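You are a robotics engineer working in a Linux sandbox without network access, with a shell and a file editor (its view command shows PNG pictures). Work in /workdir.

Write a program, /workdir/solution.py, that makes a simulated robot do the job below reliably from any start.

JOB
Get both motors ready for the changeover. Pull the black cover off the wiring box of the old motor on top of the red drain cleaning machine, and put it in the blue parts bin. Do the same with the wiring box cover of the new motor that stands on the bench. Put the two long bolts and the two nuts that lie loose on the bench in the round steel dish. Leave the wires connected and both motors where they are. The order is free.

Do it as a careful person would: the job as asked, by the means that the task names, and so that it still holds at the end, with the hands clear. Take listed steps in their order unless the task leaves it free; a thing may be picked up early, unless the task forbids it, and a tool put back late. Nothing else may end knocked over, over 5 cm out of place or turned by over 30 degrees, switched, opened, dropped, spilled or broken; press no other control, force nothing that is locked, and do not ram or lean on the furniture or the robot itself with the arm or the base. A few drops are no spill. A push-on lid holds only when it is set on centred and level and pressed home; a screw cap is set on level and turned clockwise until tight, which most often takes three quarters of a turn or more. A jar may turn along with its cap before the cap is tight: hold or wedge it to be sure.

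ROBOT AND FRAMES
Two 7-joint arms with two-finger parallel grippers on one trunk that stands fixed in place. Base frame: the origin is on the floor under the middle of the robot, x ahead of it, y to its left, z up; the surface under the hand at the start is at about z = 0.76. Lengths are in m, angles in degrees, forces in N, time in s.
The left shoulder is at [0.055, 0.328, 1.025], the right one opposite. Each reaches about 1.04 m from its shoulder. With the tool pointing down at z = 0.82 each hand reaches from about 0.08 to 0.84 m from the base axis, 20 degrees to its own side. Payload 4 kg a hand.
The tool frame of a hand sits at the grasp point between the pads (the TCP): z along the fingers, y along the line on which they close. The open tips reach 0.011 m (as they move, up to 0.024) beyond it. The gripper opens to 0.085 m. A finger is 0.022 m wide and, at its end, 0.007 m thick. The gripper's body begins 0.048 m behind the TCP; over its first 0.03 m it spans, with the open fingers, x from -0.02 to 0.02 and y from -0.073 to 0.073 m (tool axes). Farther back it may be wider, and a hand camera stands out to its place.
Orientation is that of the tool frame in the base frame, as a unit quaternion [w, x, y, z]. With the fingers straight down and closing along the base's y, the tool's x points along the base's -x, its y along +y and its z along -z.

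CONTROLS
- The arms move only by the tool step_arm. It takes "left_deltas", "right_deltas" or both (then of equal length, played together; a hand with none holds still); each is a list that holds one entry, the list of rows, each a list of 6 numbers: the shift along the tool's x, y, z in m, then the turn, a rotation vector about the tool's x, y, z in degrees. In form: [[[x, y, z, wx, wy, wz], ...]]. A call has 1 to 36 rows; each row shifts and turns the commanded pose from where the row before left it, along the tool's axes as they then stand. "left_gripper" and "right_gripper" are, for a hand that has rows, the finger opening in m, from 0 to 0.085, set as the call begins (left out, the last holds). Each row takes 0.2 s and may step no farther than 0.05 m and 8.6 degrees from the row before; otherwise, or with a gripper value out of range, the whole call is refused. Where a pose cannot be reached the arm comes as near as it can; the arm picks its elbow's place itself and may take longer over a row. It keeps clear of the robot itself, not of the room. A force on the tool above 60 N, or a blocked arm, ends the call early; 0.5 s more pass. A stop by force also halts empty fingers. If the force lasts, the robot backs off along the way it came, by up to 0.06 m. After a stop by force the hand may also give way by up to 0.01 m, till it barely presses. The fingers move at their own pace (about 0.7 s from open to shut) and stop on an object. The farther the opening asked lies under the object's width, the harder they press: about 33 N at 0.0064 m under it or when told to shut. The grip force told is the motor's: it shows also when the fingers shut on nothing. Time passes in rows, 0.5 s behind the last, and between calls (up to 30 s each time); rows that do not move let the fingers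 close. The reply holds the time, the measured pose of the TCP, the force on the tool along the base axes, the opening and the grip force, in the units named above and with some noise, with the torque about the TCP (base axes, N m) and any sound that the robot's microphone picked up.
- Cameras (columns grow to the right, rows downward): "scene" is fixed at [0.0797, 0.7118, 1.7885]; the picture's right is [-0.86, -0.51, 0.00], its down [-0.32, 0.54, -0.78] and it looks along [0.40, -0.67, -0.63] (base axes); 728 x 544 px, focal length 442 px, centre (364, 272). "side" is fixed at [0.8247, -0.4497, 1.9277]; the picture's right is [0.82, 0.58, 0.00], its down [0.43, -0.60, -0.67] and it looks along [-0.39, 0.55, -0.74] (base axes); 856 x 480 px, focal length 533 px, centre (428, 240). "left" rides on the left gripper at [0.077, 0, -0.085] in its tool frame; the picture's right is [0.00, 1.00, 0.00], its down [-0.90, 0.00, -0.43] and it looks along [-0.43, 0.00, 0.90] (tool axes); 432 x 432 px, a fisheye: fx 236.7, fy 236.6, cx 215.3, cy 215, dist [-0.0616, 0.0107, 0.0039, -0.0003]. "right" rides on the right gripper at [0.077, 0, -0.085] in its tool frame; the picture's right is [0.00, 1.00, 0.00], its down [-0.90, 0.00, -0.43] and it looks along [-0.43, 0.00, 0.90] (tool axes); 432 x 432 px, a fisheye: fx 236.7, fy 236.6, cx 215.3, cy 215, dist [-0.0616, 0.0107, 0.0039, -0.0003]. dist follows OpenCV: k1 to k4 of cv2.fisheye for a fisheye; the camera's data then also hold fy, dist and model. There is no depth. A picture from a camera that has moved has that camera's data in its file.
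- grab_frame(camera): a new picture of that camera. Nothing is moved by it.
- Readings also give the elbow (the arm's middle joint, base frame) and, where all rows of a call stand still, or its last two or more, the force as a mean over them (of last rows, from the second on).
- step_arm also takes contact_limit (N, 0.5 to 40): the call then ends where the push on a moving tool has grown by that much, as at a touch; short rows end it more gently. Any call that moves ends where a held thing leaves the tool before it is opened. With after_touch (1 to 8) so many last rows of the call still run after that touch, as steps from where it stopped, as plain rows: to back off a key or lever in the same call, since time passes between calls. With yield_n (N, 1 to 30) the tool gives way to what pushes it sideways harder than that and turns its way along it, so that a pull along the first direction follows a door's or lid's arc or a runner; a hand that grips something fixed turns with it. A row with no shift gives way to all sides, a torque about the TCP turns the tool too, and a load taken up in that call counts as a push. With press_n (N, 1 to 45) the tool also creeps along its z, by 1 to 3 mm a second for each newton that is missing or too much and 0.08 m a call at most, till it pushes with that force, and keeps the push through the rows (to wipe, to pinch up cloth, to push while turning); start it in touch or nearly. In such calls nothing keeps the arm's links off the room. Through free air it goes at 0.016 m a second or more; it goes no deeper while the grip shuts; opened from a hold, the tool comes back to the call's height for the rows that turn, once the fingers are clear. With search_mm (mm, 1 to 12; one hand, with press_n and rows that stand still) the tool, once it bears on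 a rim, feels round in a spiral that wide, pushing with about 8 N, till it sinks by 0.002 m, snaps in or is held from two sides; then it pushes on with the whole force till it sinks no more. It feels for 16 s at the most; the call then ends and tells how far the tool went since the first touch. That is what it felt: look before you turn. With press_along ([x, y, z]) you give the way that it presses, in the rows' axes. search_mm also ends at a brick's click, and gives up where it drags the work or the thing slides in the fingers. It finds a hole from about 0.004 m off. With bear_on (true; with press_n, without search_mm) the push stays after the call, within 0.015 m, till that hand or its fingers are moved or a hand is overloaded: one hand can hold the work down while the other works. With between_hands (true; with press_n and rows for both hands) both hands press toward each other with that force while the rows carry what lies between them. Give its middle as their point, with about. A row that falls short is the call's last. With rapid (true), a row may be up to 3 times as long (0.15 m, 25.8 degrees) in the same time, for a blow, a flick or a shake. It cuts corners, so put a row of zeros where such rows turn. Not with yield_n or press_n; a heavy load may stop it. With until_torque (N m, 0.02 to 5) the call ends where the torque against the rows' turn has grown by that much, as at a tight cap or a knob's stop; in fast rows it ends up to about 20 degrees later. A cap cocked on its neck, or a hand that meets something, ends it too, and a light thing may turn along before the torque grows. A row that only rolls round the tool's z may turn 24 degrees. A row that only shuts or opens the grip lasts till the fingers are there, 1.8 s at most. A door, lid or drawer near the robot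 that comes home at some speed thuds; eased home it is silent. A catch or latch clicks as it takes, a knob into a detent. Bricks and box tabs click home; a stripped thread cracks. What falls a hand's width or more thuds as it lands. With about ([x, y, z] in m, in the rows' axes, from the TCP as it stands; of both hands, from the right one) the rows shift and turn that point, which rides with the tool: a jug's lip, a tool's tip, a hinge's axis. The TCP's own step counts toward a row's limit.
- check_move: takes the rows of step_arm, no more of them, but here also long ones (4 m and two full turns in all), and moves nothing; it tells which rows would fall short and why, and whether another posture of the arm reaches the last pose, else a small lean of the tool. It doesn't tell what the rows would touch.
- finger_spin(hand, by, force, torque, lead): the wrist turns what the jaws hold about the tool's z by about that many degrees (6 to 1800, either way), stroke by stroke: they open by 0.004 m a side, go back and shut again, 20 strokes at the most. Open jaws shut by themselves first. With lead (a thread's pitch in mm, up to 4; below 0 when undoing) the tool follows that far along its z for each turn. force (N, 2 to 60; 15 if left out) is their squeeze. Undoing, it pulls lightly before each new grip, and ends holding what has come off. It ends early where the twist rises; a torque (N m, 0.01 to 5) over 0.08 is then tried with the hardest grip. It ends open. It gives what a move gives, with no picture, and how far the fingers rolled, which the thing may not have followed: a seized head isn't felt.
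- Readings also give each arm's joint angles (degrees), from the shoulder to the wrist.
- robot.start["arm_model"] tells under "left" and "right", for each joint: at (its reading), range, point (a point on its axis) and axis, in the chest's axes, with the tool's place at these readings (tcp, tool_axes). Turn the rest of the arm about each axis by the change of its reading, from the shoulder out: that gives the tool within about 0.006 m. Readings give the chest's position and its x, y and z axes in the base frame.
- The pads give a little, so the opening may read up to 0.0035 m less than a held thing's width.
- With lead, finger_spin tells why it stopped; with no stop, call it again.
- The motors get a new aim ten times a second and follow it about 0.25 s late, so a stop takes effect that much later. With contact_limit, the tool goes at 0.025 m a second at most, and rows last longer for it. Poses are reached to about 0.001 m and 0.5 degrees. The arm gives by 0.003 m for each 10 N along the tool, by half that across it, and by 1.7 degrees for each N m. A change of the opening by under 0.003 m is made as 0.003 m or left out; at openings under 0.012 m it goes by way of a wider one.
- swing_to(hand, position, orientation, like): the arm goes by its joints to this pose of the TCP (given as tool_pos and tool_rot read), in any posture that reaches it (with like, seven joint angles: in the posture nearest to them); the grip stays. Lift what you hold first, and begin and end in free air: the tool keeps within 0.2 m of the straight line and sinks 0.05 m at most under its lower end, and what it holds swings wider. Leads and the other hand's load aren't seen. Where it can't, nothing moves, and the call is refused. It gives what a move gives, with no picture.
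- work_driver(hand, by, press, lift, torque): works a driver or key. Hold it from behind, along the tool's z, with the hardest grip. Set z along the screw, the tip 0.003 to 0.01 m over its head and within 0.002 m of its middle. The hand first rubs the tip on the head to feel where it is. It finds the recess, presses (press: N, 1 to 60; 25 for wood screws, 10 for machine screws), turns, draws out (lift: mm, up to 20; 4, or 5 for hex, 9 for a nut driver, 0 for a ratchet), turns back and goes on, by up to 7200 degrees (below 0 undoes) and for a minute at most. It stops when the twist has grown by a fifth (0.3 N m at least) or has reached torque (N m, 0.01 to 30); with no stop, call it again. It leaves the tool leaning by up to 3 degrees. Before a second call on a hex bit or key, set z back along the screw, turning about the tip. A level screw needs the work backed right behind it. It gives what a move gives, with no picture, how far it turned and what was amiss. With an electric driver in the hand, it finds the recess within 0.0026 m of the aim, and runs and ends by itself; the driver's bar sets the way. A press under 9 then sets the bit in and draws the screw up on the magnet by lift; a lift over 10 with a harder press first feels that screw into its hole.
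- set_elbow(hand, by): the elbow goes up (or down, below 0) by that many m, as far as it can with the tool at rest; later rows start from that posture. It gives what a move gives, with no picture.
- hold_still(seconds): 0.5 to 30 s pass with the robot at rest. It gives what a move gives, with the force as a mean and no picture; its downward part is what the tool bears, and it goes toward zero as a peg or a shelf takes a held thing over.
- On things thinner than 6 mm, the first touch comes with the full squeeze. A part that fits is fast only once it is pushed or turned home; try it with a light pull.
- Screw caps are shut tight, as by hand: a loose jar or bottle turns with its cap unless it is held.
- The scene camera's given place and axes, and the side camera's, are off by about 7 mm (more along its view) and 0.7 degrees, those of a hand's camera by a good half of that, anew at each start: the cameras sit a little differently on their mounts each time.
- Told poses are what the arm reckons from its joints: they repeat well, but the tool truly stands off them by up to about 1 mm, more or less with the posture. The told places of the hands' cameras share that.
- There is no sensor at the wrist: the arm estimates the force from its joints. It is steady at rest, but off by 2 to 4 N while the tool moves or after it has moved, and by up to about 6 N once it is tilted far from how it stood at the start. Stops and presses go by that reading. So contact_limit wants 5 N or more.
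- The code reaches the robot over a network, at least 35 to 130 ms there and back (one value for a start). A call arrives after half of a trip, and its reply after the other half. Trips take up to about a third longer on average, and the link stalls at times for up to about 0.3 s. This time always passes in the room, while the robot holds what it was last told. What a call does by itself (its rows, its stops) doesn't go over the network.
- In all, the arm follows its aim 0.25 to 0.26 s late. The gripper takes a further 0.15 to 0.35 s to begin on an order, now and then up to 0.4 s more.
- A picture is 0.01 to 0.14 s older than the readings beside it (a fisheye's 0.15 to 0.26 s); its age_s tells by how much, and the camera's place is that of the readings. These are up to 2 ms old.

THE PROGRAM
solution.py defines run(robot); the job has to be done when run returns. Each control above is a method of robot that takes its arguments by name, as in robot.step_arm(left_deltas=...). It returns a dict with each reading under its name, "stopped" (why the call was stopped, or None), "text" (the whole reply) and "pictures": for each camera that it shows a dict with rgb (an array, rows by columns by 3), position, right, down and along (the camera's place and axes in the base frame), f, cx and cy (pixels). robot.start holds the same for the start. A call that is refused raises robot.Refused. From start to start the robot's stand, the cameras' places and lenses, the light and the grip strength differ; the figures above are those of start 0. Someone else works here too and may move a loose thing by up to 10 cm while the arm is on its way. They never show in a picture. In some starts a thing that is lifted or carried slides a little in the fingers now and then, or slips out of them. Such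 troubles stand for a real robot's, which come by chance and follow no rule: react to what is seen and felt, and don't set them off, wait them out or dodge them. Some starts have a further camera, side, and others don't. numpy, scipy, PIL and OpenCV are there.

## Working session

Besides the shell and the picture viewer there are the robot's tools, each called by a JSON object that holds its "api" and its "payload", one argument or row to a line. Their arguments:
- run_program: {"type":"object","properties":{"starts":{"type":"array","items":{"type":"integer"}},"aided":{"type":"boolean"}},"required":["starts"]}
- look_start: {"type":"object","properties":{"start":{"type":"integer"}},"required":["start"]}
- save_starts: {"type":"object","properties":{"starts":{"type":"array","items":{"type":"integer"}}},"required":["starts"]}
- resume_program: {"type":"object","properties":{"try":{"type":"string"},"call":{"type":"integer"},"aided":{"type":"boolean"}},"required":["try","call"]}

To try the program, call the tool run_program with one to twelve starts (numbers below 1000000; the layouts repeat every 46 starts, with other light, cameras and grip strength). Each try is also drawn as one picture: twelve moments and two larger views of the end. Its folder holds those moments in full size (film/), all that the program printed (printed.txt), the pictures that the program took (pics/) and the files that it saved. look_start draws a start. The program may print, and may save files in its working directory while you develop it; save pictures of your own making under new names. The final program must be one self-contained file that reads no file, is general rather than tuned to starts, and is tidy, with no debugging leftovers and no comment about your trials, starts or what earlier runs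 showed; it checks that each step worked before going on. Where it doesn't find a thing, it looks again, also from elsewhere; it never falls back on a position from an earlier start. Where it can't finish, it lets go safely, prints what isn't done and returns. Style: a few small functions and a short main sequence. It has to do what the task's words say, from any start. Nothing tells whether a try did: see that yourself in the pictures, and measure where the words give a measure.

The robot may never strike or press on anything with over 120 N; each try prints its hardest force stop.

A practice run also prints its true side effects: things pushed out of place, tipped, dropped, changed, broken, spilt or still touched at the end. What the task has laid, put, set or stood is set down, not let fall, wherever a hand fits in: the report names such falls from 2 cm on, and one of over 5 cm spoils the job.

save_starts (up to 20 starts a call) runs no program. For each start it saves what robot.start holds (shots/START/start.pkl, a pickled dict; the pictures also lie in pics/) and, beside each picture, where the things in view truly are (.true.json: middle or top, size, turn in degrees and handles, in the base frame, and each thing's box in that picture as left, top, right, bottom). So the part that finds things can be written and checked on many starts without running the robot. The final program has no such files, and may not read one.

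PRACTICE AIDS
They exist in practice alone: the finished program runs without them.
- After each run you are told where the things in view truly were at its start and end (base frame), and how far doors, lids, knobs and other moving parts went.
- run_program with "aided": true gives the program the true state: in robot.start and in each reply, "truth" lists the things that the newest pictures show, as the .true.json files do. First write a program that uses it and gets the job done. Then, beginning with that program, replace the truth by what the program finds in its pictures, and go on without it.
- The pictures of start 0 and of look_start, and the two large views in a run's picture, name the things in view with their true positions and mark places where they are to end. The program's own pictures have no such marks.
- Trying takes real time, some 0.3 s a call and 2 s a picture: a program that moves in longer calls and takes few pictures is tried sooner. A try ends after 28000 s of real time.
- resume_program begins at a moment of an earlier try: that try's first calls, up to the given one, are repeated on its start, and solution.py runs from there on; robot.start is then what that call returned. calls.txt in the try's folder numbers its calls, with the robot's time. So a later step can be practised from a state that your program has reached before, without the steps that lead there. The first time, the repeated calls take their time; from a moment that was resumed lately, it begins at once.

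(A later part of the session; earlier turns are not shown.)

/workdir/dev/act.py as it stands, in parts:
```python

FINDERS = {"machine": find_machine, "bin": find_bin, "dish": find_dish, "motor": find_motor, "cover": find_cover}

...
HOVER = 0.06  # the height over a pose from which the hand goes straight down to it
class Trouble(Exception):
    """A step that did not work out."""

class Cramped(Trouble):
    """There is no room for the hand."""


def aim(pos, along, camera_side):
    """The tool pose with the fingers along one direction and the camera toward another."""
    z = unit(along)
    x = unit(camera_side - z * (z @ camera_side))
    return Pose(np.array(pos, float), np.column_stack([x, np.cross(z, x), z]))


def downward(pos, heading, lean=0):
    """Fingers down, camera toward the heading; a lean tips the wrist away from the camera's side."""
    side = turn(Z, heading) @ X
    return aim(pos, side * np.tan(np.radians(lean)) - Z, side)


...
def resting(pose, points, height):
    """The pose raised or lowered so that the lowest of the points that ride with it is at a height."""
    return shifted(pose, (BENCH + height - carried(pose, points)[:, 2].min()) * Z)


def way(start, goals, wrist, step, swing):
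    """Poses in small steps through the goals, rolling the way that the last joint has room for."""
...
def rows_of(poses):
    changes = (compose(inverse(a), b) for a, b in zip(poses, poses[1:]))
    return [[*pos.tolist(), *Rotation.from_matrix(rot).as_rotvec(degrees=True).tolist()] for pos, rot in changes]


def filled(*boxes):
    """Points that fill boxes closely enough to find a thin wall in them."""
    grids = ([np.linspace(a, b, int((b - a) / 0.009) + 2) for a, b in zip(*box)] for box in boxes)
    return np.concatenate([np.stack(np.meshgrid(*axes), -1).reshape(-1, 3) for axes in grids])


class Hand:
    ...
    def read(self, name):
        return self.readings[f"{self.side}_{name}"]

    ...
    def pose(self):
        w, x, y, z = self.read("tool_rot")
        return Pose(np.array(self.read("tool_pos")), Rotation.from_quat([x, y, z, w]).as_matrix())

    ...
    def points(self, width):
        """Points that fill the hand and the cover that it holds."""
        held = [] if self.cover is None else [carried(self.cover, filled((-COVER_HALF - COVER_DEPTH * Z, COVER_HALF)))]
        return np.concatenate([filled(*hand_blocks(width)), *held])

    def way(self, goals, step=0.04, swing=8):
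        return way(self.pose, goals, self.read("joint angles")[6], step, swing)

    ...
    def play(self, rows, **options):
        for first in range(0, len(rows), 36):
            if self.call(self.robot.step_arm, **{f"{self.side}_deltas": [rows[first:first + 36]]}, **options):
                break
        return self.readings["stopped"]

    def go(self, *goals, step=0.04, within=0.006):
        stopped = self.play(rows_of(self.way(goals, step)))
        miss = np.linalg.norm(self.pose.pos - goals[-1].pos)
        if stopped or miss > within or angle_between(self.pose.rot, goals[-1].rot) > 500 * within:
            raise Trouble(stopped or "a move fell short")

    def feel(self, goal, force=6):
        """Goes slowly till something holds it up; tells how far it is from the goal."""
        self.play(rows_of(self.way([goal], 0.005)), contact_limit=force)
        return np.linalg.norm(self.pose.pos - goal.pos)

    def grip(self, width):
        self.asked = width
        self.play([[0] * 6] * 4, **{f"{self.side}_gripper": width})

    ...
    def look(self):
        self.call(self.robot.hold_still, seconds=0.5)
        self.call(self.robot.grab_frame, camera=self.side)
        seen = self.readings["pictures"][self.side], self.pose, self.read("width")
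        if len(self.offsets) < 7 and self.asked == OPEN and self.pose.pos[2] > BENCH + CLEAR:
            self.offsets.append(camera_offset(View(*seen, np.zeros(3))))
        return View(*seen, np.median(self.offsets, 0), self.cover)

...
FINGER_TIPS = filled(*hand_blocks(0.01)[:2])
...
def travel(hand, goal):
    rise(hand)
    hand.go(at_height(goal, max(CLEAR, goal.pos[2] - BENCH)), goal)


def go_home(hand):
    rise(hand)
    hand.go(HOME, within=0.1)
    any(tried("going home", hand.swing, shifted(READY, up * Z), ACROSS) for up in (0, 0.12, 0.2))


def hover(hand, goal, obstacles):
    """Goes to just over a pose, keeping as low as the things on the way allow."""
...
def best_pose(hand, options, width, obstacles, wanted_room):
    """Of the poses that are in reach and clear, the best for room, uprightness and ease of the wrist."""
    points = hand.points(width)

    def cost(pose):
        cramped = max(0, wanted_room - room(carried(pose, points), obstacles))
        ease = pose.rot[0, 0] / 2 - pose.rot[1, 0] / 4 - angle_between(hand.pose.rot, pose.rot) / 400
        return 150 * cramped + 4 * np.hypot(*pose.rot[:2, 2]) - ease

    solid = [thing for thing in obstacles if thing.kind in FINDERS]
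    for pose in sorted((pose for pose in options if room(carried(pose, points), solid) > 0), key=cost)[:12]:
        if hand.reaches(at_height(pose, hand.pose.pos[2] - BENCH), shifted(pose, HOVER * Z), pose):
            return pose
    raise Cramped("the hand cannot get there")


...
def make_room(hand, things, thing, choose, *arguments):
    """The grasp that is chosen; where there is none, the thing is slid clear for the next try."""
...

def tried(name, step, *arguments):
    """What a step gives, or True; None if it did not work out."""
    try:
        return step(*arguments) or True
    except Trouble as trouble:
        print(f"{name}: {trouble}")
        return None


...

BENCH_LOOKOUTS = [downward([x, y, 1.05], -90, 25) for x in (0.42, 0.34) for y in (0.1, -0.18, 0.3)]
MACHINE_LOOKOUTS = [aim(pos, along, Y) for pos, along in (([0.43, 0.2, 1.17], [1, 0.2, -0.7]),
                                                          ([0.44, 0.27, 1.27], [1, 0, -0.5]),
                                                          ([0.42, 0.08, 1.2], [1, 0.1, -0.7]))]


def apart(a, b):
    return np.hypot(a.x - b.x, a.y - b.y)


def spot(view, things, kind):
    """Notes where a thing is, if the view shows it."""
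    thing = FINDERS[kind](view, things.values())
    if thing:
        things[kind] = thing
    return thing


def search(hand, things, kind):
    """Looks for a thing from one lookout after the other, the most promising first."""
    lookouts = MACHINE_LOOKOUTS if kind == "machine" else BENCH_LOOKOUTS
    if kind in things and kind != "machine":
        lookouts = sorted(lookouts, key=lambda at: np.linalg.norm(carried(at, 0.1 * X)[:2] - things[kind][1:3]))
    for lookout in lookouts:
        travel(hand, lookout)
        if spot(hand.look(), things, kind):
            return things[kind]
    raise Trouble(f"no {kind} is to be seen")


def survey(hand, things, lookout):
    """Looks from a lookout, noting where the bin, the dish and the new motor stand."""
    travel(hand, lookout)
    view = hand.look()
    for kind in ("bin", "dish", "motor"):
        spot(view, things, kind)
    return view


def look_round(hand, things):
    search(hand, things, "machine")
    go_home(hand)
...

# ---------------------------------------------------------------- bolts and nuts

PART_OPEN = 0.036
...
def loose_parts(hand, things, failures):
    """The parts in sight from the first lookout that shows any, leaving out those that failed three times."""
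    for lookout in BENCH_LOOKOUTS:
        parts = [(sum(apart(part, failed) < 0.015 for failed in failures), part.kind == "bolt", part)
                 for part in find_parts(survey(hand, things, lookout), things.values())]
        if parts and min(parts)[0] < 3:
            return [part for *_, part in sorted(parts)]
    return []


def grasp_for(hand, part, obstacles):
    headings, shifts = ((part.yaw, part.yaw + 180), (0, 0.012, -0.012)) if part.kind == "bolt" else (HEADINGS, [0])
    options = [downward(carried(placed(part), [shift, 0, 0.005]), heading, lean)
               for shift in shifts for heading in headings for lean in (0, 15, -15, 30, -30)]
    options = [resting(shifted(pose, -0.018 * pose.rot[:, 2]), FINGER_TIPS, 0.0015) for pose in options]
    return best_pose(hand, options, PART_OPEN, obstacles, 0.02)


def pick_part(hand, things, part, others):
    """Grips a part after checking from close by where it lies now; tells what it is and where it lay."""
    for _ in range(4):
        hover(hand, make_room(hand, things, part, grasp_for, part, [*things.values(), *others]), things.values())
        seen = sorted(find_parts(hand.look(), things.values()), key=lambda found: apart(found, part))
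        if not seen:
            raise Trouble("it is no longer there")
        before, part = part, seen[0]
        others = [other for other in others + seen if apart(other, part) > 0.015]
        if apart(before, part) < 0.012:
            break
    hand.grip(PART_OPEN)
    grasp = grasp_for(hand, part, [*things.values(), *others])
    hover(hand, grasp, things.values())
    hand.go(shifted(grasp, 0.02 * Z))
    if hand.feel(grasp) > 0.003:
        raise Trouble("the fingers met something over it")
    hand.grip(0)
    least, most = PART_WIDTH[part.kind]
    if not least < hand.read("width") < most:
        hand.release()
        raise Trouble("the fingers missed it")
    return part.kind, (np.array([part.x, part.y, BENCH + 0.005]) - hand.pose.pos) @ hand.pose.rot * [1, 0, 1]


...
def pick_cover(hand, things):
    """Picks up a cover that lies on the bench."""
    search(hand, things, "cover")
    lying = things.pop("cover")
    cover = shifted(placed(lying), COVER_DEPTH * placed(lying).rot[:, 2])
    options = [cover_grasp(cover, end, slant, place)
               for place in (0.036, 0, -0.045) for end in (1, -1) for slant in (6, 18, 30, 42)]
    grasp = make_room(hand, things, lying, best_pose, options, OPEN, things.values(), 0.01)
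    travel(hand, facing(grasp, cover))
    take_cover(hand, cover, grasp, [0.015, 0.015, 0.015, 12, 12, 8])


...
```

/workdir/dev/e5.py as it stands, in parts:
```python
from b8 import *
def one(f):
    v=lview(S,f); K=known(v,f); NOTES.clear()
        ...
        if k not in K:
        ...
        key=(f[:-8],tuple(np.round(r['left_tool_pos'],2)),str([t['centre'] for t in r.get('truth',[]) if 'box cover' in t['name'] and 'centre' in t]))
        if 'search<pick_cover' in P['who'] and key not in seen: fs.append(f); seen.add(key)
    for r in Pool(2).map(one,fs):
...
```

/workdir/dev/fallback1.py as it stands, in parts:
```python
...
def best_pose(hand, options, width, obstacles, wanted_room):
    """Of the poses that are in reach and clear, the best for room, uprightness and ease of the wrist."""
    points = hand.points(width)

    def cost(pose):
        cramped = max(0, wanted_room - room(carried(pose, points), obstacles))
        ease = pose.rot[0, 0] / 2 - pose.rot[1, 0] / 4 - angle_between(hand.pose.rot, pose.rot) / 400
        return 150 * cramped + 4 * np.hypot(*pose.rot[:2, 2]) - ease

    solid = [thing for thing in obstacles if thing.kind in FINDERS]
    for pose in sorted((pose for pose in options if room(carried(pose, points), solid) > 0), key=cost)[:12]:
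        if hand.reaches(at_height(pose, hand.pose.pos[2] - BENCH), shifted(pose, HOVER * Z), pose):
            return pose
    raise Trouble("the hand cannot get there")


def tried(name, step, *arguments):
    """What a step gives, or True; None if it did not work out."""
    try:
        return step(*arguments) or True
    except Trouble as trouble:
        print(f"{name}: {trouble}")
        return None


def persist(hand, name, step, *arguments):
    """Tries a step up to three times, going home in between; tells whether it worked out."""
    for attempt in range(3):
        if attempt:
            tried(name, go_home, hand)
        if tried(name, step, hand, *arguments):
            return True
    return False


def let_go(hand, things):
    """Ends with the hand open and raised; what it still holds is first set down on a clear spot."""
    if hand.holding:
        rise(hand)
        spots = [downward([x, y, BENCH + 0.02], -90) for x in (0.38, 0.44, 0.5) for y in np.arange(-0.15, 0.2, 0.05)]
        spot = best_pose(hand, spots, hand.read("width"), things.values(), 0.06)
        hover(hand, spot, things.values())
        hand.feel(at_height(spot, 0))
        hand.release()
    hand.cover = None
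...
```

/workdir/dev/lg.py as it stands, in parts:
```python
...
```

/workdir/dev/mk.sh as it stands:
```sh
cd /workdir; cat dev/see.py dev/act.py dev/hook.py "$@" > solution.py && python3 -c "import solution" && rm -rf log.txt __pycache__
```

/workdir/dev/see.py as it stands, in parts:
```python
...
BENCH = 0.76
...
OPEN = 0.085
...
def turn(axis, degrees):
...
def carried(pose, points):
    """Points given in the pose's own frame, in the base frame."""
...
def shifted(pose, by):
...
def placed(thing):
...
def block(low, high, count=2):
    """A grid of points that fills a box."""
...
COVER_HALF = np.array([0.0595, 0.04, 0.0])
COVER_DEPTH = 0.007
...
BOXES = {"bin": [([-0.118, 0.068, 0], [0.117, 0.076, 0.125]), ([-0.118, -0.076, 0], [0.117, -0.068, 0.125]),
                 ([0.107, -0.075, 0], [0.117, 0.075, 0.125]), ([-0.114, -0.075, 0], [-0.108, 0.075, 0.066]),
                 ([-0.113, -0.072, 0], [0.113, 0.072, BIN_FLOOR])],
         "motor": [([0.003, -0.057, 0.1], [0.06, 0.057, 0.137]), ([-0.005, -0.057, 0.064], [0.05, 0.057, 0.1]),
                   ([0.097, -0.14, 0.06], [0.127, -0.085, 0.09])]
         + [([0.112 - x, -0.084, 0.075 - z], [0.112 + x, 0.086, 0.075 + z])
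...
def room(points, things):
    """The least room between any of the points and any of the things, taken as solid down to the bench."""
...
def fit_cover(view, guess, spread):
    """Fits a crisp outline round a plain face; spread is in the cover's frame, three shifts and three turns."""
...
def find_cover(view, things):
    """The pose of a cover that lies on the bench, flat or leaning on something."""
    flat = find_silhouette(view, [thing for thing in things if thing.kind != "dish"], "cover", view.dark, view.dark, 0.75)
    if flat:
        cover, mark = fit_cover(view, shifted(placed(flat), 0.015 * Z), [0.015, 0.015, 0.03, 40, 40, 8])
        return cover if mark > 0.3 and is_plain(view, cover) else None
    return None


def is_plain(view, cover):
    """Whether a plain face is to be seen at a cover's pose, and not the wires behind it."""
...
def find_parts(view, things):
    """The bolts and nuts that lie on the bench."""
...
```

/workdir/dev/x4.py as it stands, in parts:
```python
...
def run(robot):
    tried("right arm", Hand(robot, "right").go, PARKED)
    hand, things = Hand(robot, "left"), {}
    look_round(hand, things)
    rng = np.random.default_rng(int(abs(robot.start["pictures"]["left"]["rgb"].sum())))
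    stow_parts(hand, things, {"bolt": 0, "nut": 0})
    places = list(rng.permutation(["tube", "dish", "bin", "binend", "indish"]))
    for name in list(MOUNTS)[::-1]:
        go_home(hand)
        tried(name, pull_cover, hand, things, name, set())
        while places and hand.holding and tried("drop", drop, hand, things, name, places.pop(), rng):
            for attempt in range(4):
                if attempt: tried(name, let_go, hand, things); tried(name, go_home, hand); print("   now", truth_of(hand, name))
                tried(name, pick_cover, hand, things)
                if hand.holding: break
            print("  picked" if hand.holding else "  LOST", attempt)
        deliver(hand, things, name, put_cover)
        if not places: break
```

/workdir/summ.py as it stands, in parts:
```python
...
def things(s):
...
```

```bash
cd /workdir; python3 - <<'E'
def sub(s,a,b):
    assert s.count(a)==1,(s.count(a),a)
    return s.replace(a,b)
s=open('dev/see.py').read()
s=sub(s,'''    if flat:
        cover, mark = fit_cover(view, shifted(placed(flat), 0.015 * Z), [0.015, 0.015, 0.03, 40, 40, 8])
        return cover if mark > 0.3 and is_plain(view, cover) else None
    return None
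''','''    if not flat:
        return None
    cover, mark = fit_cover(view, shifted(placed(flat), 0.015 * Z), [0.015, 0.015, 0.03, 40, 40, 8])
    return cover if mark > 0.3 else None
''')
open('dev/see.py','w').write(s)

s=open('dev/act.py').read()
s=sub(s,''', "motor": find_motor, "cover": find_cover}''',''', "motor": find_motor}''')
s=sub(s,'''class Cramped(Trouble):
    """There is no room for the hand."""


''','')
a=s.index('    raise Cramped("the hand'); b=s.index('def tried(')
s=s[:a]+'''    raise Trouble("the hand cannot get there")


def slide_clear(hand, things, kind, pose):
    """Slides a thing toward the open bench under the shut finger tips, not downhill and not over the bench's edge."""
    low, high = np.array(BOXES[kind][0])
    body, top = carried(pose, filled((low, high))), carried(pose, block(low, high, 3)[2::3] * [0.6, 0.6, 1])
    ways = [by for by in 0.07 * turn(Z, np.arange(0, 360, 15))[..., 0] if by[0] > min(0, things["motor"].x - pose.pos[0])]
    by = max(ways, key=lambda by: sum(room(body + share * by, things.values()) for share in (0.3, 0.6, 1))
             - 8 * abs(by @ pose.rot[:, 2]))
    options = [resting(downward(point, heading, lean), FINGER_TIPS, point[2] - BENCH)
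               for point in top for heading in HEADINGS for lean in (0, 20, -20)]
    touch = best_pose(hand, options, 0, things.values(), 0.03)
    hand.grip(0)
    hover(hand, touch, things.values())
    hand.feel(resting(touch, FINGER_TIPS, 0.001))
    hand.play(rows_of(hand.way([hand.pose] * 4 + [shifted(hand.pose, by)], 0.005)),
              press_n=9, press_along=(-Z @ hand.pose.rot).tolist())
    hand.go(shifted(hand.pose, HOVER * Z))


def best_grasp(hand, things, kind, pose, *choice):
    """The best grasp of a thing; where there is none, the thing is slid clear for the next try."""
    try:
        return best_pose(hand, *choice)
    except Trouble:
        slide_clear(hand, things, kind, pose)
        raise


'''+s[b:]
a=s.index('BENCH_LOOKOUTS = '); b=s.index('# ---------------------------------------------------------------- bolts and nuts')
s=s[:a]+'''MACHINE_LOOKOUTS = [aim(pos, along, Y) for pos, along in (([0.43, 0.2, 1.17], [1, 0.2, -0.7]),
                                                          ([0.44, 0.27, 1.27], [1, 0, -0.5]),
                                                          ([0.42, 0.08, 1.2], [1, 0.1, -0.7]))]


def bench_lookouts(things):
    """Poses that overlook the bench in front of the machine."""
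    machine = things["machine"]
    return [downward([machine.x - ahead, machine.y + aside, BENCH + 0.29], -90, 25) for ahead, aside in
            ((0.29, -0.02), (0.29, -0.3), (0.29, 0.17), (0.21, 0.1), (0.21, -0.14), (0.36, -0.2), (0.36, 0.06))]


def views(hand, lookouts):
    for lookout in lookouts:
        travel(hand, lookout)
        yield hand.look()


def first(name, sightings):
    for sighting in filter(None, sightings):
        return sighting
    raise Trouble(f"no {name} is to be seen")


def apart(a, b):
    return np.hypot(a.x - b.x, a.y - b.y)


def spot(view, things, kind):
    """Notes where a thing is, if the view shows it."""
    thing = FINDERS[kind](view, things.values())
    if thing:
        things[kind] = thing
    return thing


def search(hand, things, kind):
    """Looks for a thing from one lookout after the other, the most promising first."""
    lookouts = MACHINE_LOOKOUTS if kind == "machine" else bench_lookouts(things)
    if kind in things and kind != "machine":
        lookouts.sort(key=lambda at: np.linalg.norm(carried(at, 0.1 * X)[:2] - things[kind][1:3]))
    return first(kind, (spot(view, things, kind) for view in views(hand, lookouts)))


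def survey(view, things):
    """Notes where the bin, the dish and the new motor stand."""
    for kind in ("bin", "dish", "motor"):
        spot(view, things, kind)


def look_round(hand, things):
    search(hand, things, "machine")
    go_home(hand)
    for view in views(hand, bench_lookouts(things)[2::-1]):
        survey(view, things)
    for kind in set(FINDERS) - set(things):
        search(hand, things, kind)


'''+s[b:]
s=sub(s,'''    for lookout in BENCH_LOOKOUTS:
        parts = [(sum(apart(part, failed) < 0.015 for failed in failures), part.kind == "bolt", part)
                 for part in find_parts(survey(hand, things, lookout), things.values())]
''','''    for view in views(hand, bench_lookouts(things)):
        survey(view, things)
        parts = [(sum(apart(part, failed) < 0.015 for failed in failures), part.kind == "bolt", part)
                 for part in find_parts(view, things.values())]
''')
s=sub(s,"def grasp_for(hand, part, obstacles):","def grasp_for(hand, things, part, others):")
s=sub(s,"    return best_pose(hand, options, PART_OPEN, obstacles, 0.02)","    return best_grasp(hand, things, part.kind, placed(part), options, PART_OPEN, [*things.values(), *others], 0.02)")
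s=sub(s,"make_room(hand, things, part, grasp_for, part, [*things.values(), *others])","grasp_for(hand, things, part, others)")
s=sub(s,"grasp_for(hand, part, [*things.values(), *others])","grasp_for(hand, things, part, others)")
s=sub(s,'''    """Picks up a cover that lies on the bench."""
    search(hand, things, "cover")
    lying = things.pop("cover")
    cover = shifted(placed(lying), COVER_DEPTH * placed(lying).rot[:, 2])
''','''    """Picks up a cover from where it fell."""
    cover = first("cover", (find_cover(view, things.values()) for view in views(hand, bench_lookouts(things))))
''')
s=sub(s,"make_room(hand, things, lying, best_pose, options, OPEN, things.values(), 0.01)",'best_grasp(hand, things, "cover", cover, options, OPEN, things.values(), 0.01)')
s=sub(s,"[0.015, 0.015, 0.015, 12, 12, 8]","[0.01, 0.01, 0.015, 10, 10, 5]")
s=sub(s,"filled((-COVER_HALF - COVER_DEPTH * Z, COVER_HALF))",'filled(*BOXES["cover"])')
open('dev/act.py','w').write(s)
s=open('dev/e5.py').read()
open('dev/e5.py','w').write(s.replace("'search<pick_cover' in P['who']","('search<pick_cover' in P['who'] or 'first<pick_cover' in P['who'])"))
E
sed -i 's/    stow_parts(hand, things, {"bolt": 0, "nut": 0})/    if rng.random() < 0.0: stow_parts(hand, things, {"bolt": 0, "nut": 0})/' dev/x4.py; python3 dev/e5.py 018_start17 020 022; sh dev/mk.sh
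```

```text
018_start17/p032 [0.483 0.095 0.763] 3.0 [array([0.93, 1.  , 0.78]), array([0.56])] [('new', [0.486, 0.096, 0.763], -80.0, 0), ('old', [0.47, 0.244, 0.767], -89.0, 0)]
020_start15/p008 [ 0.556 -0.092  0.772] 6.0 [array([0.99, 1.  , 0.95]), array([0.66])] [('old', [0.558, -0.095, 0.768], 112.0, 174)]
020_start15/p014 [ 0.557 -0.093  0.77 ] 8.0 [array([1.  , 1.  , 0.94]), array([0.64])] [('old', [0.558, -0.095, 0.768], 112.0, 174)]
020_start19/p016 None [] [('old', [0.746, 0.245, 0.78], 86.0, 25)]
020_start19/p031 None [] [('old', [0.746, 0.245, 0.78], 86.0, 25)]
020_start23/p008 [0.629 0.078 0.761] 2.0 [array([0.96, 0.91, 0.9 ]), array([0.66])] [('old', [0.63, 0.08, 0.763], 90.0, 0)]
020_start23/p014 [0.63  0.078 0.761] 2.0 [array([0.98, 1.  , 0.8 ]), array([0.95, 0.75, 0.89]), array([0.69])] [('old', [0.63, 0.08, 0.763], 90.0, 0)]
022_start15/p029 [ 0.406 -0.07   0.783] 23.0 [array([0.95, 1.  , 0.88]), array([0.49])] [('old', [0.406, -0.07, 0.781], 141.0, 27)]
022_start15/p030 [ 0.407 -0.07   0.778] 29.0 [array([0.96, 1.  , 0.89]), array([0.47])] [('old', [0.407, -0.069, 0.781], 140.0, 26)]
022_start19/p028 [ 0.408 -0.088  0.79 ] 23.0 [array([0.94, 1.  , 0.93]), array([0.43])] [('new', [0.407, -0.088, 0.791], -110.0, 23)]
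022_start19/p031 None [] [('new', [0.632, 0.205, 0.763], -98.0, 0)]
022_start19/p033 [0.632 0.204 0.763] 2.0 [array([0.99, 1.  , 0.93]), array([0.58])] [('new', [0.632, 0.205, 0.763], -98.0, 0)]
022_start19/p034 None [] [('new', [0.603, 0.153, 0.763], -97.0, 0)]
022_start19/p036 [0.604 0.153 0.762] 2.0 [array([1.  , 1.  , 0.76]), array([0.46])] [('new', [0.603, 0.153, 0.763], -97.0, 0)]
022_start19/p037 None [array([0.98, 0.5 , 0.94])] [('new', [0.603, 0.153, 0.763], -97.0, 0)]
022_start19/p039 None [] [('new', [0.603, 0.153, 0.763], -97.0, 0)]
022_start19/p048 [0.443 0.132 0.767] 6.0 [array([1.  , 1.  , 0.94]), array([0.64])] [('old', [0.443, 0.133, 0.763], -179.0, 0), ('new', [0.37, 0.248, 0.767], -174.0, 180)]
022_start19/p049 [0.441 0.103 0.77 ] 7.0 [array([0.98, 1.  , 0.82]), array([0.63])] [('old', [0.44, 0.103, 0.763], -174.0, 0), ('new', [0.37, 0.248, 0.767], -174.0, 180)]
022_start19/p050 [0.461 0.065 0.772] 7.0 [array([0.98, 1.  , 0.84]), array([0.67])] [('old', [0.46, 0.064, 0.763], -170.0, 0), ('new', [0.37, 0.248, 0.767], -174.0, 180)]
```

{"api": "run_program", "payload": {
  "starts": [15,20,19,22,16,23],
  "aided": true
}}

```text
start 15: the program ran to its end; ended at 331 s after 191 calls; force stops 0; side effects: none; picture: runs/023_start15/film.png
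truly, at the start (base frame, m): bolt bin top [0.37, 0.2, 0.764], turned -90.0 degrees; bolt middle [0.33, 0.02, 0.769], turned -90.0 degrees; steel parts dish middle [0.34, -0.12, 0.777], turned -90.0 degrees; bolt middle [0.41, 0.03, 0.769], turned -90.0 degrees; nut middle [0.48, -0.01, 0.764], turned -90.0 degrees; nut middle [0.47, -0.1, 0.764], turned -90.0 degrees; new motor direction switch middle [0.354, -0.32, 0.909], turned to -0.0 degrees (shut -24.0, open 24.0); new motor reset button middle [0.416, -0.236, 0.885], slid to -0.0 (shut 0.0, open 0.003); new motor box cover middle [0.318, -0.325, 0.862], turned -90.0 degrees; new motor middle [0.412, -0.329, 0.838], turned -90.0 degrees; new motor pulley middle [0.43, -0.459, 0.835], turned to 0.0 degrees (shut 0.0, open 360.0); bolt bin middle [0.37, 0.2, 0.822], turned -90.0 degrees; machine cord middle [0.617, -0.299, 0.846]; old motor hose barb middle [0.7, 0.161, 1.211], turned to -0.0 degrees (shut 0.0, open 3.0); old motor box cover middle [0.686, 0.107, 1.261], turned -96.0 degrees; front motor bolt middle [0.723, 0.102, 1.157], turned -96.0 degrees
truly, at the end (base frame, m): bolt bin top [0.37, 0.2, 0.764], turned -90.0 degrees; bolt middle [0.361, -0.133, 0.78], turned 44.0 degrees; steel parts dish middle [0.34, -0.12, 0.777], turned -90.0 degrees; bolt middle [0.327, -0.103, 0.78], turned 44.0 degrees; nut middle [0.323, -0.136, 0.775], turned -14.0 degrees; nut middle [0.363, -0.098, 0.775], turned -16.0 degrees; new motor direction switch middle [0.354, -0.32, 0.909], turned to -0.0 degrees (shut -24.0, open 24.0); new motor pulley middle [0.43, -0.459, 0.835], turned to -0.0 degrees (shut 0.0, open 360.0); bolt bin middle [0.37, 0.2, 0.822], turned -90.0 degrees; old motor hose barb middle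 [0.7, 0.161, 1.211], turned to 0.0 degrees (shut 0.0, open 3.0); new motor box cover middle [0.368, 0.202, 0.774], turned -90.0 degrees; old motor box cover middle [0.373, 0.199, 0.767], turned -89.0 degrees; new motor blue wire middle [0.329, -0.348, 0.828]; nut driver middle [0.3, -0.61, 0.775], turned -90.0 degrees; new motor middle [0.412, -0.329, 0.838], turned -90.0 degrees; front motor bolt middle [0.723, 0.102, 1.157], turned -96.0 degrees
truly, parts that move: new motor direction switch turns from -24 (shut) to 24 (open) degrees: -0 at the start, -0 to -0 on the way, -0 at the end; new motor reset button slides from 0 (shut) to 3 (open) mm: -0 at the start, -0 to -0 on the way, -0 at the end; new motor pulley turns from 0 (shut) to 360 (open) degrees: 0 at the start, 0 to 0 on the way, -0 at the end; old motor hose barb turns from 0 (shut) to 3 (open) degrees: -0 at the start, -0 to -0 on the way, 0 at the end; old motor direction switch turns from -24 (shut) to 24 (open) degrees: 0 at the start, 0 to 0 on the way, 0 at the end; old motor reset button slides from 0 (shut) to 3 (open) mm: -0 at the start, -0 to -0 on the way, -0 at the end; pliers handle turns from 0 (shut) to 28 (open) degrees: 0 at the start, 0 to 0 on the way, 0 at the end; folding handle turns from 0 (shut) to 180 (open) degrees: -0 at the start, -0 to -0 on the way, -0 at the end
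All is put away.

start 20: the program ran to its end; ended at 355 s after 206 calls; force stops 0; side effects: none; picture: runs/023_start20/film.png
truly, at the start (base frame, m): bolt bin top [0.37, 0.2, 0.764], turned -90.0 degrees; bolt middle [0.33, 0.02, 0.769], turned -90.0 degrees; steel parts dish middle [0.34, -0.12, 0.777], turned -90.0 degrees; bolt middle [0.41, 0.03, 0.769], turned -90.0 degrees; nut middle [0.48, -0.01, 0.764], turned -90.0 degrees; nut middle [0.47, -0.1, 0.764], turned -90.0 degrees; new motor direction switch middle [0.354, -0.32, 0.909], turned to -0.0 degrees (shut -24.0, open 24.0); new motor reset button middle [0.416, -0.236, 0.885], slid to -0.0 (shut 0.0, open 0.003); new motor box cover middle [0.318, -0.325, 0.862], turned -90.0 degrees; new motor middle [0.412, -0.329, 0.838], turned -90.0 degrees; new motor pulley middle [0.43, -0.459, 0.835], turned to 0.0 degrees (shut 0.0, open 360.0); bolt bin middle [0.37, 0.2, 0.822], turned -90.0 degrees; machine cord middle [0.617, -0.299, 0.846]; old motor box cover middle [0.686, 0.107, 1.261], turned -96.0 degrees; air hose end middle [0.58, 0.411, 0.765], turned 103.0 degrees
truly, at the end (base frame, m): bolt bin top [0.37, 0.2, 0.764], turned -90.0 degrees; bolt middle [0.359, -0.134, 0.78], turned 44.0 degrees; steel parts dish middle [0.34, -0.12, 0.777], turned -90.0 degrees; bolt middle [0.327, -0.104, 0.78], turned 45.0 degrees; nut middle [0.321, -0.14, 0.775], turned -13.0 degrees; nut middle [0.36, -0.101, 0.775], turned -16.0 degrees; new motor direction switch middle [0.354, -0.32, 0.909], turned to 0.0 degrees (shut -24.0, open 24.0); new motor pulley middle [0.43, -0.459, 0.835], turned to -0.0 degrees (shut 0.0, open 360.0); bolt bin middle [0.37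, 0.2, 0.822], turned -90.0 degrees; new motor box cover middle [0.371, 0.198, 0.774], turned -91.0 degrees; old motor box cover middle [0.371, 0.197, 0.767], turned -91.0 degrees; new motor blue wire middle [0.329, -0.348, 0.828]; nut driver middle [0.3, -0.61, 0.775], turned -90.0 degrees; green wire middle [0.695, 0.113, 1.245]; new motor middle [0.412, -0.329, 0.838], turned -90.0 degrees; black wire middle [0.692, 0.092, 1.246]
truly, parts that move: new motor direction switch turns from -24 (shut) to 24 (open) degrees: -0 at the start, -0 to -0 on the way, 0 at the end; new motor reset button slides from 0 (shut) to 3 (open) mm: -0 at the start, -0 to -0 on the way, -0 at the end; new motor pulley turns from 0 (shut) to 360 (open) degrees: 0 at the start, 0 to 0 on the way, -0 at the end; old motor direction switch turns from -24 (shut) to 24 (open) degrees: 0 at the start, 0 to 0 on the way, 0 at the end; motor plate turns from 0 (shut) to 0 (open) degrees: -0 at the start, -0 to -0 on the way, -0 at the end; old motor hose barb turns from 0 (shut) to 3 (open) degrees: -0 at the start, -0 to -0 on the way, 0 at the end; new motor hose barb turns from 0 (shut) to 3 (open) degrees: -0 at the start, -0 to -0 on the way, -0 at the end; folding handle turns from 0 (shut) to 180 (open) degrees: -0 at the start, -0 to -0 on the way, -0 at the end
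bolt: stopped in row 5 (left hand): the held thing left the tool; the commanded pose is now the measured one
All is put away.

start 19: the program ran to its end; ended at 329 s after 198 calls; force stops 0; side effects: bolt was let fall 4 cm into its place; picture: runs/023_start19/film.png
truly, at the start (base frame, m): bolt bin top [0.42, 0.25, 0.764], turned -90.0 degrees; bolt middle [0.38, 0.07, 0.769], turned -90.0 degrees; steel parts dish middle [0.39, -0.07, 0.777], turned -90.0 degrees; bolt middle [0.46, 0.08, 0.769], turned -90.0 degrees; nut middle [0.53, 0.04, 0.764], turned -90.0 degrees; nut middle [0.52, -0.05, 0.764], turned -90.0 degrees; new motor direction switch middle [0.404, -0.27, 0.909], turned to -0.0 degrees (shut -24.0, open 24.0); new motor box cover middle [0.368, -0.275, 0.862], turned -90.0 degrees; new motor reset button middle [0.466, -0.186, 0.885], slid to -0.0 (shut 0.0, open 0.003); new motor middle [0.462, -0.279, 0.838], turned -90.0 degrees; new motor pulley middle [0.48, -0.409, 0.835], turned to 0.0 degrees (shut 0.0, open 360.0); bolt bin middle [0.42, 0.25, 0.822], turned -90.0 degrees; machine cord middle [0.667, -0.249, 0.846]; old motor box cover middle [0.736, 0.157, 1.261], turned -96.0 degrees; nut driver middle [0.35, -0.56, 0.775], turned -90.0 degrees; front motor bolt middle [0.773, 0.152, 1.157], turned -96.0 degrees
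truly, at the end (base frame, m): bolt bin top [0.42, 0.25, 0.764], turned -90.0 degrees; bolt middle [0.397, -0.049, 0.78], turned 31.0 degrees; steel parts dish middle [0.39, -0.07, 0.777], turned -90.0 degrees; bolt middle [0.409, -0.085, 0.78], turned 44.0 degrees; nut middle [0.373, -0.09, 0.775], turned -15.0 degrees; nut middle [0.414, -0.056, 0.775], turned -61.0 degrees; bolt bin middle [0.42, 0.25, 0.822], turned -90.0 degrees; new motor box cover middle [0.421, 0.248, 0.774], turned -90.0 degrees; old motor box cover middle [0.421, 0.246, 0.767], turned -90.0 degrees; new motor direction switch middle [0.404, -0.27, 0.909], turned to -0.0 degrees (shut -24.0, open 24.0); new motor pulley middle [0.48, -0.409, 0.835], turned to 0.0 degrees (shut 0.0, open 360.0); nut driver middle [0.35, -0.56, 0.775], turned -90.0 degrees; new motor blue wire middle [0.379, -0.298, 0.828]; green wire middle [0.746, 0.164, 1.246]; black wire middle [0.742, 0.143, 1.246]; white wire middle [0.751, 0.142, 1.237]
truly, parts that move: new motor direction switch turns from -24 (shut) to 24 (open) degrees: -0 at the start, -0 to -0 on the way, -0 at the end; new motor reset button slides from 0 (shut) to 3 (open) mm: -0 at the start, -0 to -0 on the way, -0 at the end; new motor pulley turns from 0 (shut) to 360 (open) degrees: 0 at the start, 0 to 0 on the way, 0 at the end; old motor direction switch turns from -24 (shut) to 24 (open) degrees: 0 at the start, 0 to 0 on the way, 0 at the end; motor plate turns from 0 (shut) to 0 (open) degrees: -0 at the start, -0 to -0 on the way, -0 at the end; guard clip bar turns from 0 (shut) to 0 (open) degrees: -0 at the start, -0 to -0 on the way, -0 at the end; pliers handle turns from 0 (shut) to 28 (open) degrees: 0 at the start, 0 to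 0 on the way, 0 at the end; folding handle turns from 0 (shut) to 180 (open) degrees: -0 at the start, -0 to -0 on the way, -0 at the end
nut: stopped in row 6 (left hand): the held thing left the tool; the commanded pose is now the measured one
bolt: stopped in row 15 (left hand): the held thing left the tool; the commanded pose is now the measured one
Not put away: 1 bolt(s)

start 22: the program ran to its end; ended at 500 s after 314 calls; force stops 0; side effects: none; picture: runs/023_start22/film.png
truly, at the start (base frame, m): bolt bin top [0.47, 0.25, 0.764], turned -90.0 degrees; bolt middle [0.43, 0.07, 0.769], turned -90.0 degrees; steel parts dish middle [0.44, -0.07, 0.777], turned -90.0 degrees; bolt middle [0.51, 0.08, 0.769], turned -90.0 degrees; nut middle [0.58, 0.04, 0.764], turned -90.0 degrees; nut middle [0.57, -0.05, 0.764], turned -90.0 degrees; new motor direction switch middle [0.454, -0.27, 0.909], turned to -0.0 degrees (shut -24.0, open 24.0); new motor box cover middle [0.418, -0.275, 0.862], turned -90.0 degrees; new motor reset button middle [0.516, -0.186, 0.885], slid to -0.0 (shut 0.0, open 0.003); new motor middle [0.512, -0.279, 0.838], turned -90.0 degrees; new motor pulley middle [0.53, -0.409, 0.835], turned to 0.0 degrees (shut 0.0, open 360.0); bolt bin middle [0.47, 0.25, 0.822], turned -90.0 degrees; nut driver middle [0.4, -0.56, 0.775], turned -90.0 degrees
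truly, at the end (base frame, m): bolt bin top [0.47, 0.253, 0.764], turned -90.0 degrees; bolt middle [0.458, -0.086, 0.78], turned 44.0 degrees; steel parts dish middle [0.44, -0.07, 0.777], turned -90.0 degrees; bolt middle [0.427, -0.055, 0.78], turned 44.0 degrees; nut middle [0.421, -0.09, 0.775], turned 44.0 degrees; nut middle [0.461, -0.052, 0.775], turned -14.0 degrees; bolt bin middle [0.47, 0.253, 0.822], turned -90.0 degrees; new motor box cover middle [0.468, 0.253, 0.774], turned -90.0 degrees; old motor box cover middle [0.468, 0.26, 0.767], turned 88.0 degrees; nut driver middle [0.4, -0.56, 0.775], turned -90.0 degrees; new motor pulley middle [0.53, -0.409, 0.835], turned to 0.0 degrees (shut 0.0, open 360.0); new motor blue wire middle [0.429, -0.298, 0.828]; old motor hose barb middle [0.8, 0.211, 1.211], turned to 0.0 degrees (shut 0.0, open 3.0)
truly, parts that move: new motor direction switch turns from -24 (shut) to 24 (open) degrees: -0 at the start, -0 to -0 on the way, 0 at the end; new motor reset button slides from 0 (shut) to 3 (open) mm: -0 at the start, -0 to -0 on the way, -0 at the end; new motor pulley turns from 0 (shut) to 360 (open) degrees: 0 at the start, 0 to 0 on the way, 0 at the end; old motor hose barb turns from 0 (shut) to 3 (open) degrees: -0 at the start, -0 to -0 on the way, 0 at the end; old motor direction switch turns from -24 (shut) to 24 (open) degrees: 0 at the start, 0 to 0 on the way, 0 at the end; pliers handle turns from 0 (shut) to 28 (open) degrees: 0 at the start, 0 to 0 on the way, 0 at the end; folding handle turns from 0 (shut) to 180 (open) degrees: -0 at the start, -0 to -0 on the way, -0 at the end; guard clip bar turns from 0 (shut) to 0 (open) degrees: -0 at the start, -0 to -0 on the way, -0 at the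 end
nut: the fingers missed it
old: stopped in row 5 (left hand): the held thing left the tool; the commanded pose is now the measured one
old: no cover is to be seen
old: no cover is to be seen
old: no cover is to be seen
old: no cover is to be seen
new: stopped in row 8 (left hand): the held thing left the tool; the commanded pose is now the measured one
Not put away: the old motor's cover

start 16: the program ran to its end; ended at 327 s after 187 calls; force stops 0; side effects: none; picture: runs/023_start16/film.png
truly, at the start (base frame, m): bolt bin top [0.42, 0.3, 0.764], turned -90.0 degrees; bolt middle [0.38, 0.12, 0.769], turned -90.0 degrees; steel parts dish middle [0.39, -0.02, 0.777], turned -90.0 degrees; bolt middle [0.46, 0.13, 0.769], turned -90.0 degrees; nut middle [0.53, 0.09, 0.764], turned -90.0 degrees; nut middle [0.52, 0.0, 0.764], turned -90.0 degrees; new motor direction switch middle [0.404, -0.22, 0.909], turned to -0.0 degrees (shut -24.0, open 24.0); new motor box cover middle [0.368, -0.225, 0.862], turned -90.0 degrees; new motor pulley middle [0.48, -0.359, 0.835], turned to 0.0 degrees (shut 0.0, open 360.0); new motor reset button middle [0.466, -0.136, 0.885], slid to -0.0 (shut 0.0, open 0.003); new motor middle [0.462, -0.229, 0.838], turned -90.0 degrees; bolt bin middle [0.42, 0.3, 0.822], turned -90.0 degrees; nut driver middle [0.35, -0.51, 0.775], turned -90.0 degrees; old motor box cover middle [0.736, 0.207, 1.261], turned -96.0 degrees; front motor bolt middle [0.773, 0.202, 1.157], turned -96.0 degrees; machine cord middle [0.667, -0.199, 0.846]
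truly, at the end (base frame, m): bolt bin top [0.42, 0.3, 0.764], turned -90.0 degrees; bolt middle [0.409, -0.031, 0.78], turned 44.0 degrees; steel parts dish middle [0.39, -0.02, 0.777], turned -90.0 degrees; bolt middle [0.378, 0.0, 0.78], turned 44.0 degrees; nut middle [0.372, -0.038, 0.775], turned -15.0 degrees; nut middle [0.41, 0.002, 0.775], turned -2.0 degrees; bolt bin middle [0.42, 0.3, 0.822], turned -90.0 degrees; new motor box cover middle [0.42, 0.302, 0.774], turned -89.0 degrees; old motor box cover middle [0.42, 0.298, 0.767], turned -90.0 degrees; nut driver middle [0.35, -0.51, 0.775], turned -90.0 degrees; new motor pulley middle [0.48, -0.359, 0.835], turned to 0.0 degrees (shut 0.0, open 360.0); green wire middle [0.745, 0.213, 1.245]; black wire middle [0.742, 0.192, 1.246]; white wire middle [0.751, 0.191, 1.236]; new motor direction switch middle [0.404, -0.22, 0.909], turned to 0.0 degrees (shut -24.0, open 24.0); front motor bolt middle [0.773, 0.202, 1.157], turned -96.0 degrees
truly, parts that move: new motor direction switch turns from -24 (shut) to 24 (open) degrees: -0 at the start, -0 to -0 on the way, 0 at the end; new motor pulley turns from 0 (shut) to 360 (open) degrees: 0 at the start, 0 to 0 on the way, 0 at the end; new motor reset button slides from 0 (shut) to 3 (open) mm: -0 at the start, -0 to -0 on the way, -0 at the end; old motor direction switch turns from -24 (shut) to 24 (open) degrees: 0 at the start, 0 to 0 on the way, 0 at the end; motor plate turns from 0 (shut) to 0 (open) degrees: -0 at the start, -0 to -0 on the way, 0 at the end; guard clip bar turns from 0 (shut) to 0 (open) degrees: -0 at the start, -0 to -0 on the way, -0 at the end; pliers handle turns from 0 (shut) to 28 (open) degrees: 0 at the start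, 0 to 0 on the way, 0 at the end; new motor hose barb turns from 0 (shut) to 3 (open) degrees: -0 at the start, -0 to -0 on the way, -0 at the end
All is put away.

start 23: the program ran to its end; ended at 317 s after 224 calls; force stops 0; side effects: spare cover is still touched; picture: runs/023_start23/film.png
truly, at the start (base frame, m): bolt bin top [0.42, 0.2, 0.764], turned -90.0 degrees; bolt middle [0.38, 0.02, 0.769], turned -90.0 degrees; steel parts dish middle [0.39, -0.12, 0.777], turned -90.0 degrees; bolt middle [0.46, 0.03, 0.769], turned -90.0 degrees; nut middle [0.53, -0.01, 0.764], turned -90.0 degrees; nut middle [0.52, -0.1, 0.764], turned -90.0 degrees; new motor direction switch middle [0.404, -0.32, 0.909], turned to -0.0 degrees (shut -24.0, open 24.0); new motor box cover middle [0.368, -0.325, 0.862], turned -90.0 degrees; new motor reset button middle [0.466, -0.236, 0.885], slid to -0.0 (shut 0.0, open 0.003); new motor middle [0.462, -0.329, 0.838], turned -90.0 degrees; new motor pulley middle [0.48, -0.459, 0.835], turned to 0.0 degrees (shut 0.0, open 360.0); bolt bin middle [0.42, 0.2, 0.822], turned -90.0 degrees; machine cord middle [0.667, -0.299, 0.846]; old motor hose barb middle [0.75, 0.161, 1.211], turned to -0.0 degrees (shut 0.0, open 3.0); old motor box cover middle [0.736, 0.107, 1.261], turned -96.0 degrees
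truly, at the end (base frame, m): bolt bin top [0.42, 0.2, 0.764], turned -90.0 degrees; bolt middle [0.395, -0.145, 0.78], turned -1.0 degrees; steel parts dish middle [0.39, -0.12, 0.777], turned -90.0 degrees; bolt middle [0.395, -0.1, 0.78], turned -1.0 degrees; nut middle [0.363, -0.123, 0.775], turned -60.0 degrees; nut middle [0.419, -0.121, 0.775], turned -46.0 degrees; new motor box cover middle [0.35, -0.32, 0.883], turned -90.0 degrees; new motor hose barb middle [0.376, -0.283, 0.801], turned to -0.0 degrees (shut 0.0, open 3.0); new motor middle [0.462, -0.329, 0.838], turned -90.0 degrees; new motor pulley middle [0.48, -0.459, 0.835], turned to 0.0 degrees (shut 0.0, open 360.0); nut driver middle [0.35, -0.61, 0.775], turned -90.0 degrees; machine cord middle [0.667, -0.299, 0.846]; machine plug middle [0.645, -0.539, 0.772], turned 180.0 degrees
truly, parts that move: new motor direction switch turns from -24 (shut) to 24 (open) degrees: -0 at the start, -0 to -0 on the way, -0 at the end; new motor reset button slides from 0 (shut) to 3 (open) mm: -0 at the start, -0 to -0 on the way, -0 at the end; new motor pulley turns from 0 (shut) to 360 (open) degrees: 0 at the start, 0 to 0 on the way, 0 at the end; old motor hose barb turns from 0 (shut) to 3 (open) degrees: -0 at the start, -0 to -0 on the way, 0 at the end; old motor direction switch turns from -24 (shut) to 24 (open) degrees: 0 at the start, 0 to 0 on the way, 0 at the end; motor plate turns from 0 (shut) to 0 (open) degrees: -0 at the start, -0 to -0 on the way, -0 at the end; pliers handle turns from 0 (shut) to 28 (open) degrees: 0 at the start, 0 to 0 on the way, 0 at the end; folding handle turns from 0 (shut) to 180 (open) degrees: -0 at the start, -0 to -0 on the way, -0 at the end
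new: a move fell short
new: a move fell short
new: a move fell short
new: a move fell short
new: a move fell short
new: a move fell short
new: a move fell short
new: a move fell short
new: a move fell short
new: a move fell short
new: a move fell short
new: a move fell short
new: a move fell short
new: a move fell short
new: a move fell short
new: a move fell short
new: a move fell short
new: a move fell short
new: a move fell short
new: a move fell short
new: a move fell short
new: a move fell short
new: a move fell short
new: a move fell short
new: a move fell short
new: a move fell short
new: a move fell short
new: a move fell short
new: a move fell short
new: a move fell short
new: a move fell short
new: a move fell short
new: a move fell short
new: a move fell short
new: a move fell short
new: a move fell short
new: a move fell short
new: a move fell short
new: a move fell short
new: a move fell short
new: a move fell short
new: a move fell short
new: a move fell short
new: a move fell short
new: a move fell short
new: a move fell short
new: a move fell short
new: a move fell short
new: a move fell short
left arm: a move fell short
Not put away: the new motor's cover
```

```bash
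cd /workdir; python3 dev/lg.py 023_start23 | grep -B14 -A8 -m1 "PRINT new: a move" | cut -c1-200; grep -m2 -A8 "take_cover" runs/023_start23/calls.txt | head -3
```

```text
    LOOK p029 views<first<search<pull_cover<tried<stow_cover | 
    motor [ 0.3686 -0.3247 -1.0267] 0.8575 1.0 0.9410850766345562
263.9 go<pull_cover<tried<stow_cover [ 0.3214 -0.25    1.0131] w 0.0853 0.0 F [-0.1, 0.7, 2.7] q [ 85  42  -8 107 108  72 -62]
265.3 go<take_cover<pull_cover<tried<stow_cover [ 0.3215 -0.2912  0.8728] w 0.0853 0.1 F [-0.3, -0.5, 2.5] q [ 87  62  -7  97 113  76 -73]
    LOOK p030 take_cover<pull_cover<tried<stow_cover | 
    cover [-0.0021  0.0005  0.0019  0.2822 -2.1653 -0.0536] 0.4006967343392375
267.8 go<take_cover<pull_cover<tried<stow_cover [ 0.3181 -0.2943  0.8734] w 0.0853 0.0 F [-0.7, -1.0, 2.3] q [ 88  63  -7  94 109  76 -69]
    LOOK p031 take_cover<pull_cover<tried<stow_cover | 
    cover [-0.0006  0.0005  0.0027 -0.0577  0.7202 -0.3816] 0.34513451168923476
270.6 go<take_cover<pull_cover<tried<stow_cover [ 0.3362 -0.3518  0.8697] w 0.0853 0.0 F [0.3, 2.0, 2.8] q [ 86  67  -7  81 109  72 -61]
274.3 feel<take_cover<pull_cover<tried<stow_cover [ 0.3603 -0.3637  0.8624] w 0.0853 0.1 F [-0.5, -0.3, 3.0] q [ 61  83 -56  77 146  98 -38]
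276.1 grip<take_cover<pull_cover<tried<stow_cover [ 0.3598 -0.3634  0.864 ] w 0.08 28.3 F [-1.2, -0.5, 6.0] q [ 61  83 -56  77 146  98 -38]
278.1 feel<take_cover<pull_cover<tried<stow_cover [ 0.3414 -0.3631  0.8664] w 0.08 27.1 F [0.3, 2.1, 3.1] q [ 60  90 -69  77 156 105 -29]
278.8 go<pull_cover<tried<stow_cover [ 0.3415 -0.3584  0.885 ] w 0.08 27.2 F [-0.6, -0.5, 1.5] q [ 60  86 -67  79 152 105 -31]
PRINT new: a move fell short
279.6 go<rise<travel<put_cover<tried<deliver<stow_cover [ 0.3415 -0.3584  0.8851] w 0.08 27.6 F [-0.6, -0.3, 1.2] q [ 60  86 -67  79 152 105 -31]
PRINT new: a move fell short
280.4 go<rise<go_home<tried<deliver<stow_cover [ 0.3415 -0.3584  0.8851] w 0.08 27.4 F [-0.4, -0.5, 1.3] q [ 60  86 -67  79 152 105 -31]
PRINT new: a move fell short
281.1 go<rise<travel<put_cover<tried<deliver<stow_cover [ 0.3415 -0.3584  0.8851] w 0.08 27.6 F [-0.5, -0.4, 1.3] q [ 60  86 -67  79 152 105 -31]
PRINT new: a move fell short
281.9 go<rise<go_home<tried<deliver<stow_cover [ 0.3415 -0.3584  0.8851] w 0.08 27.5 F [-0.5, -0.4, 1.2] q [ 60  86 -67  79 152 105 -31]
PRINT new: a move fell short
```

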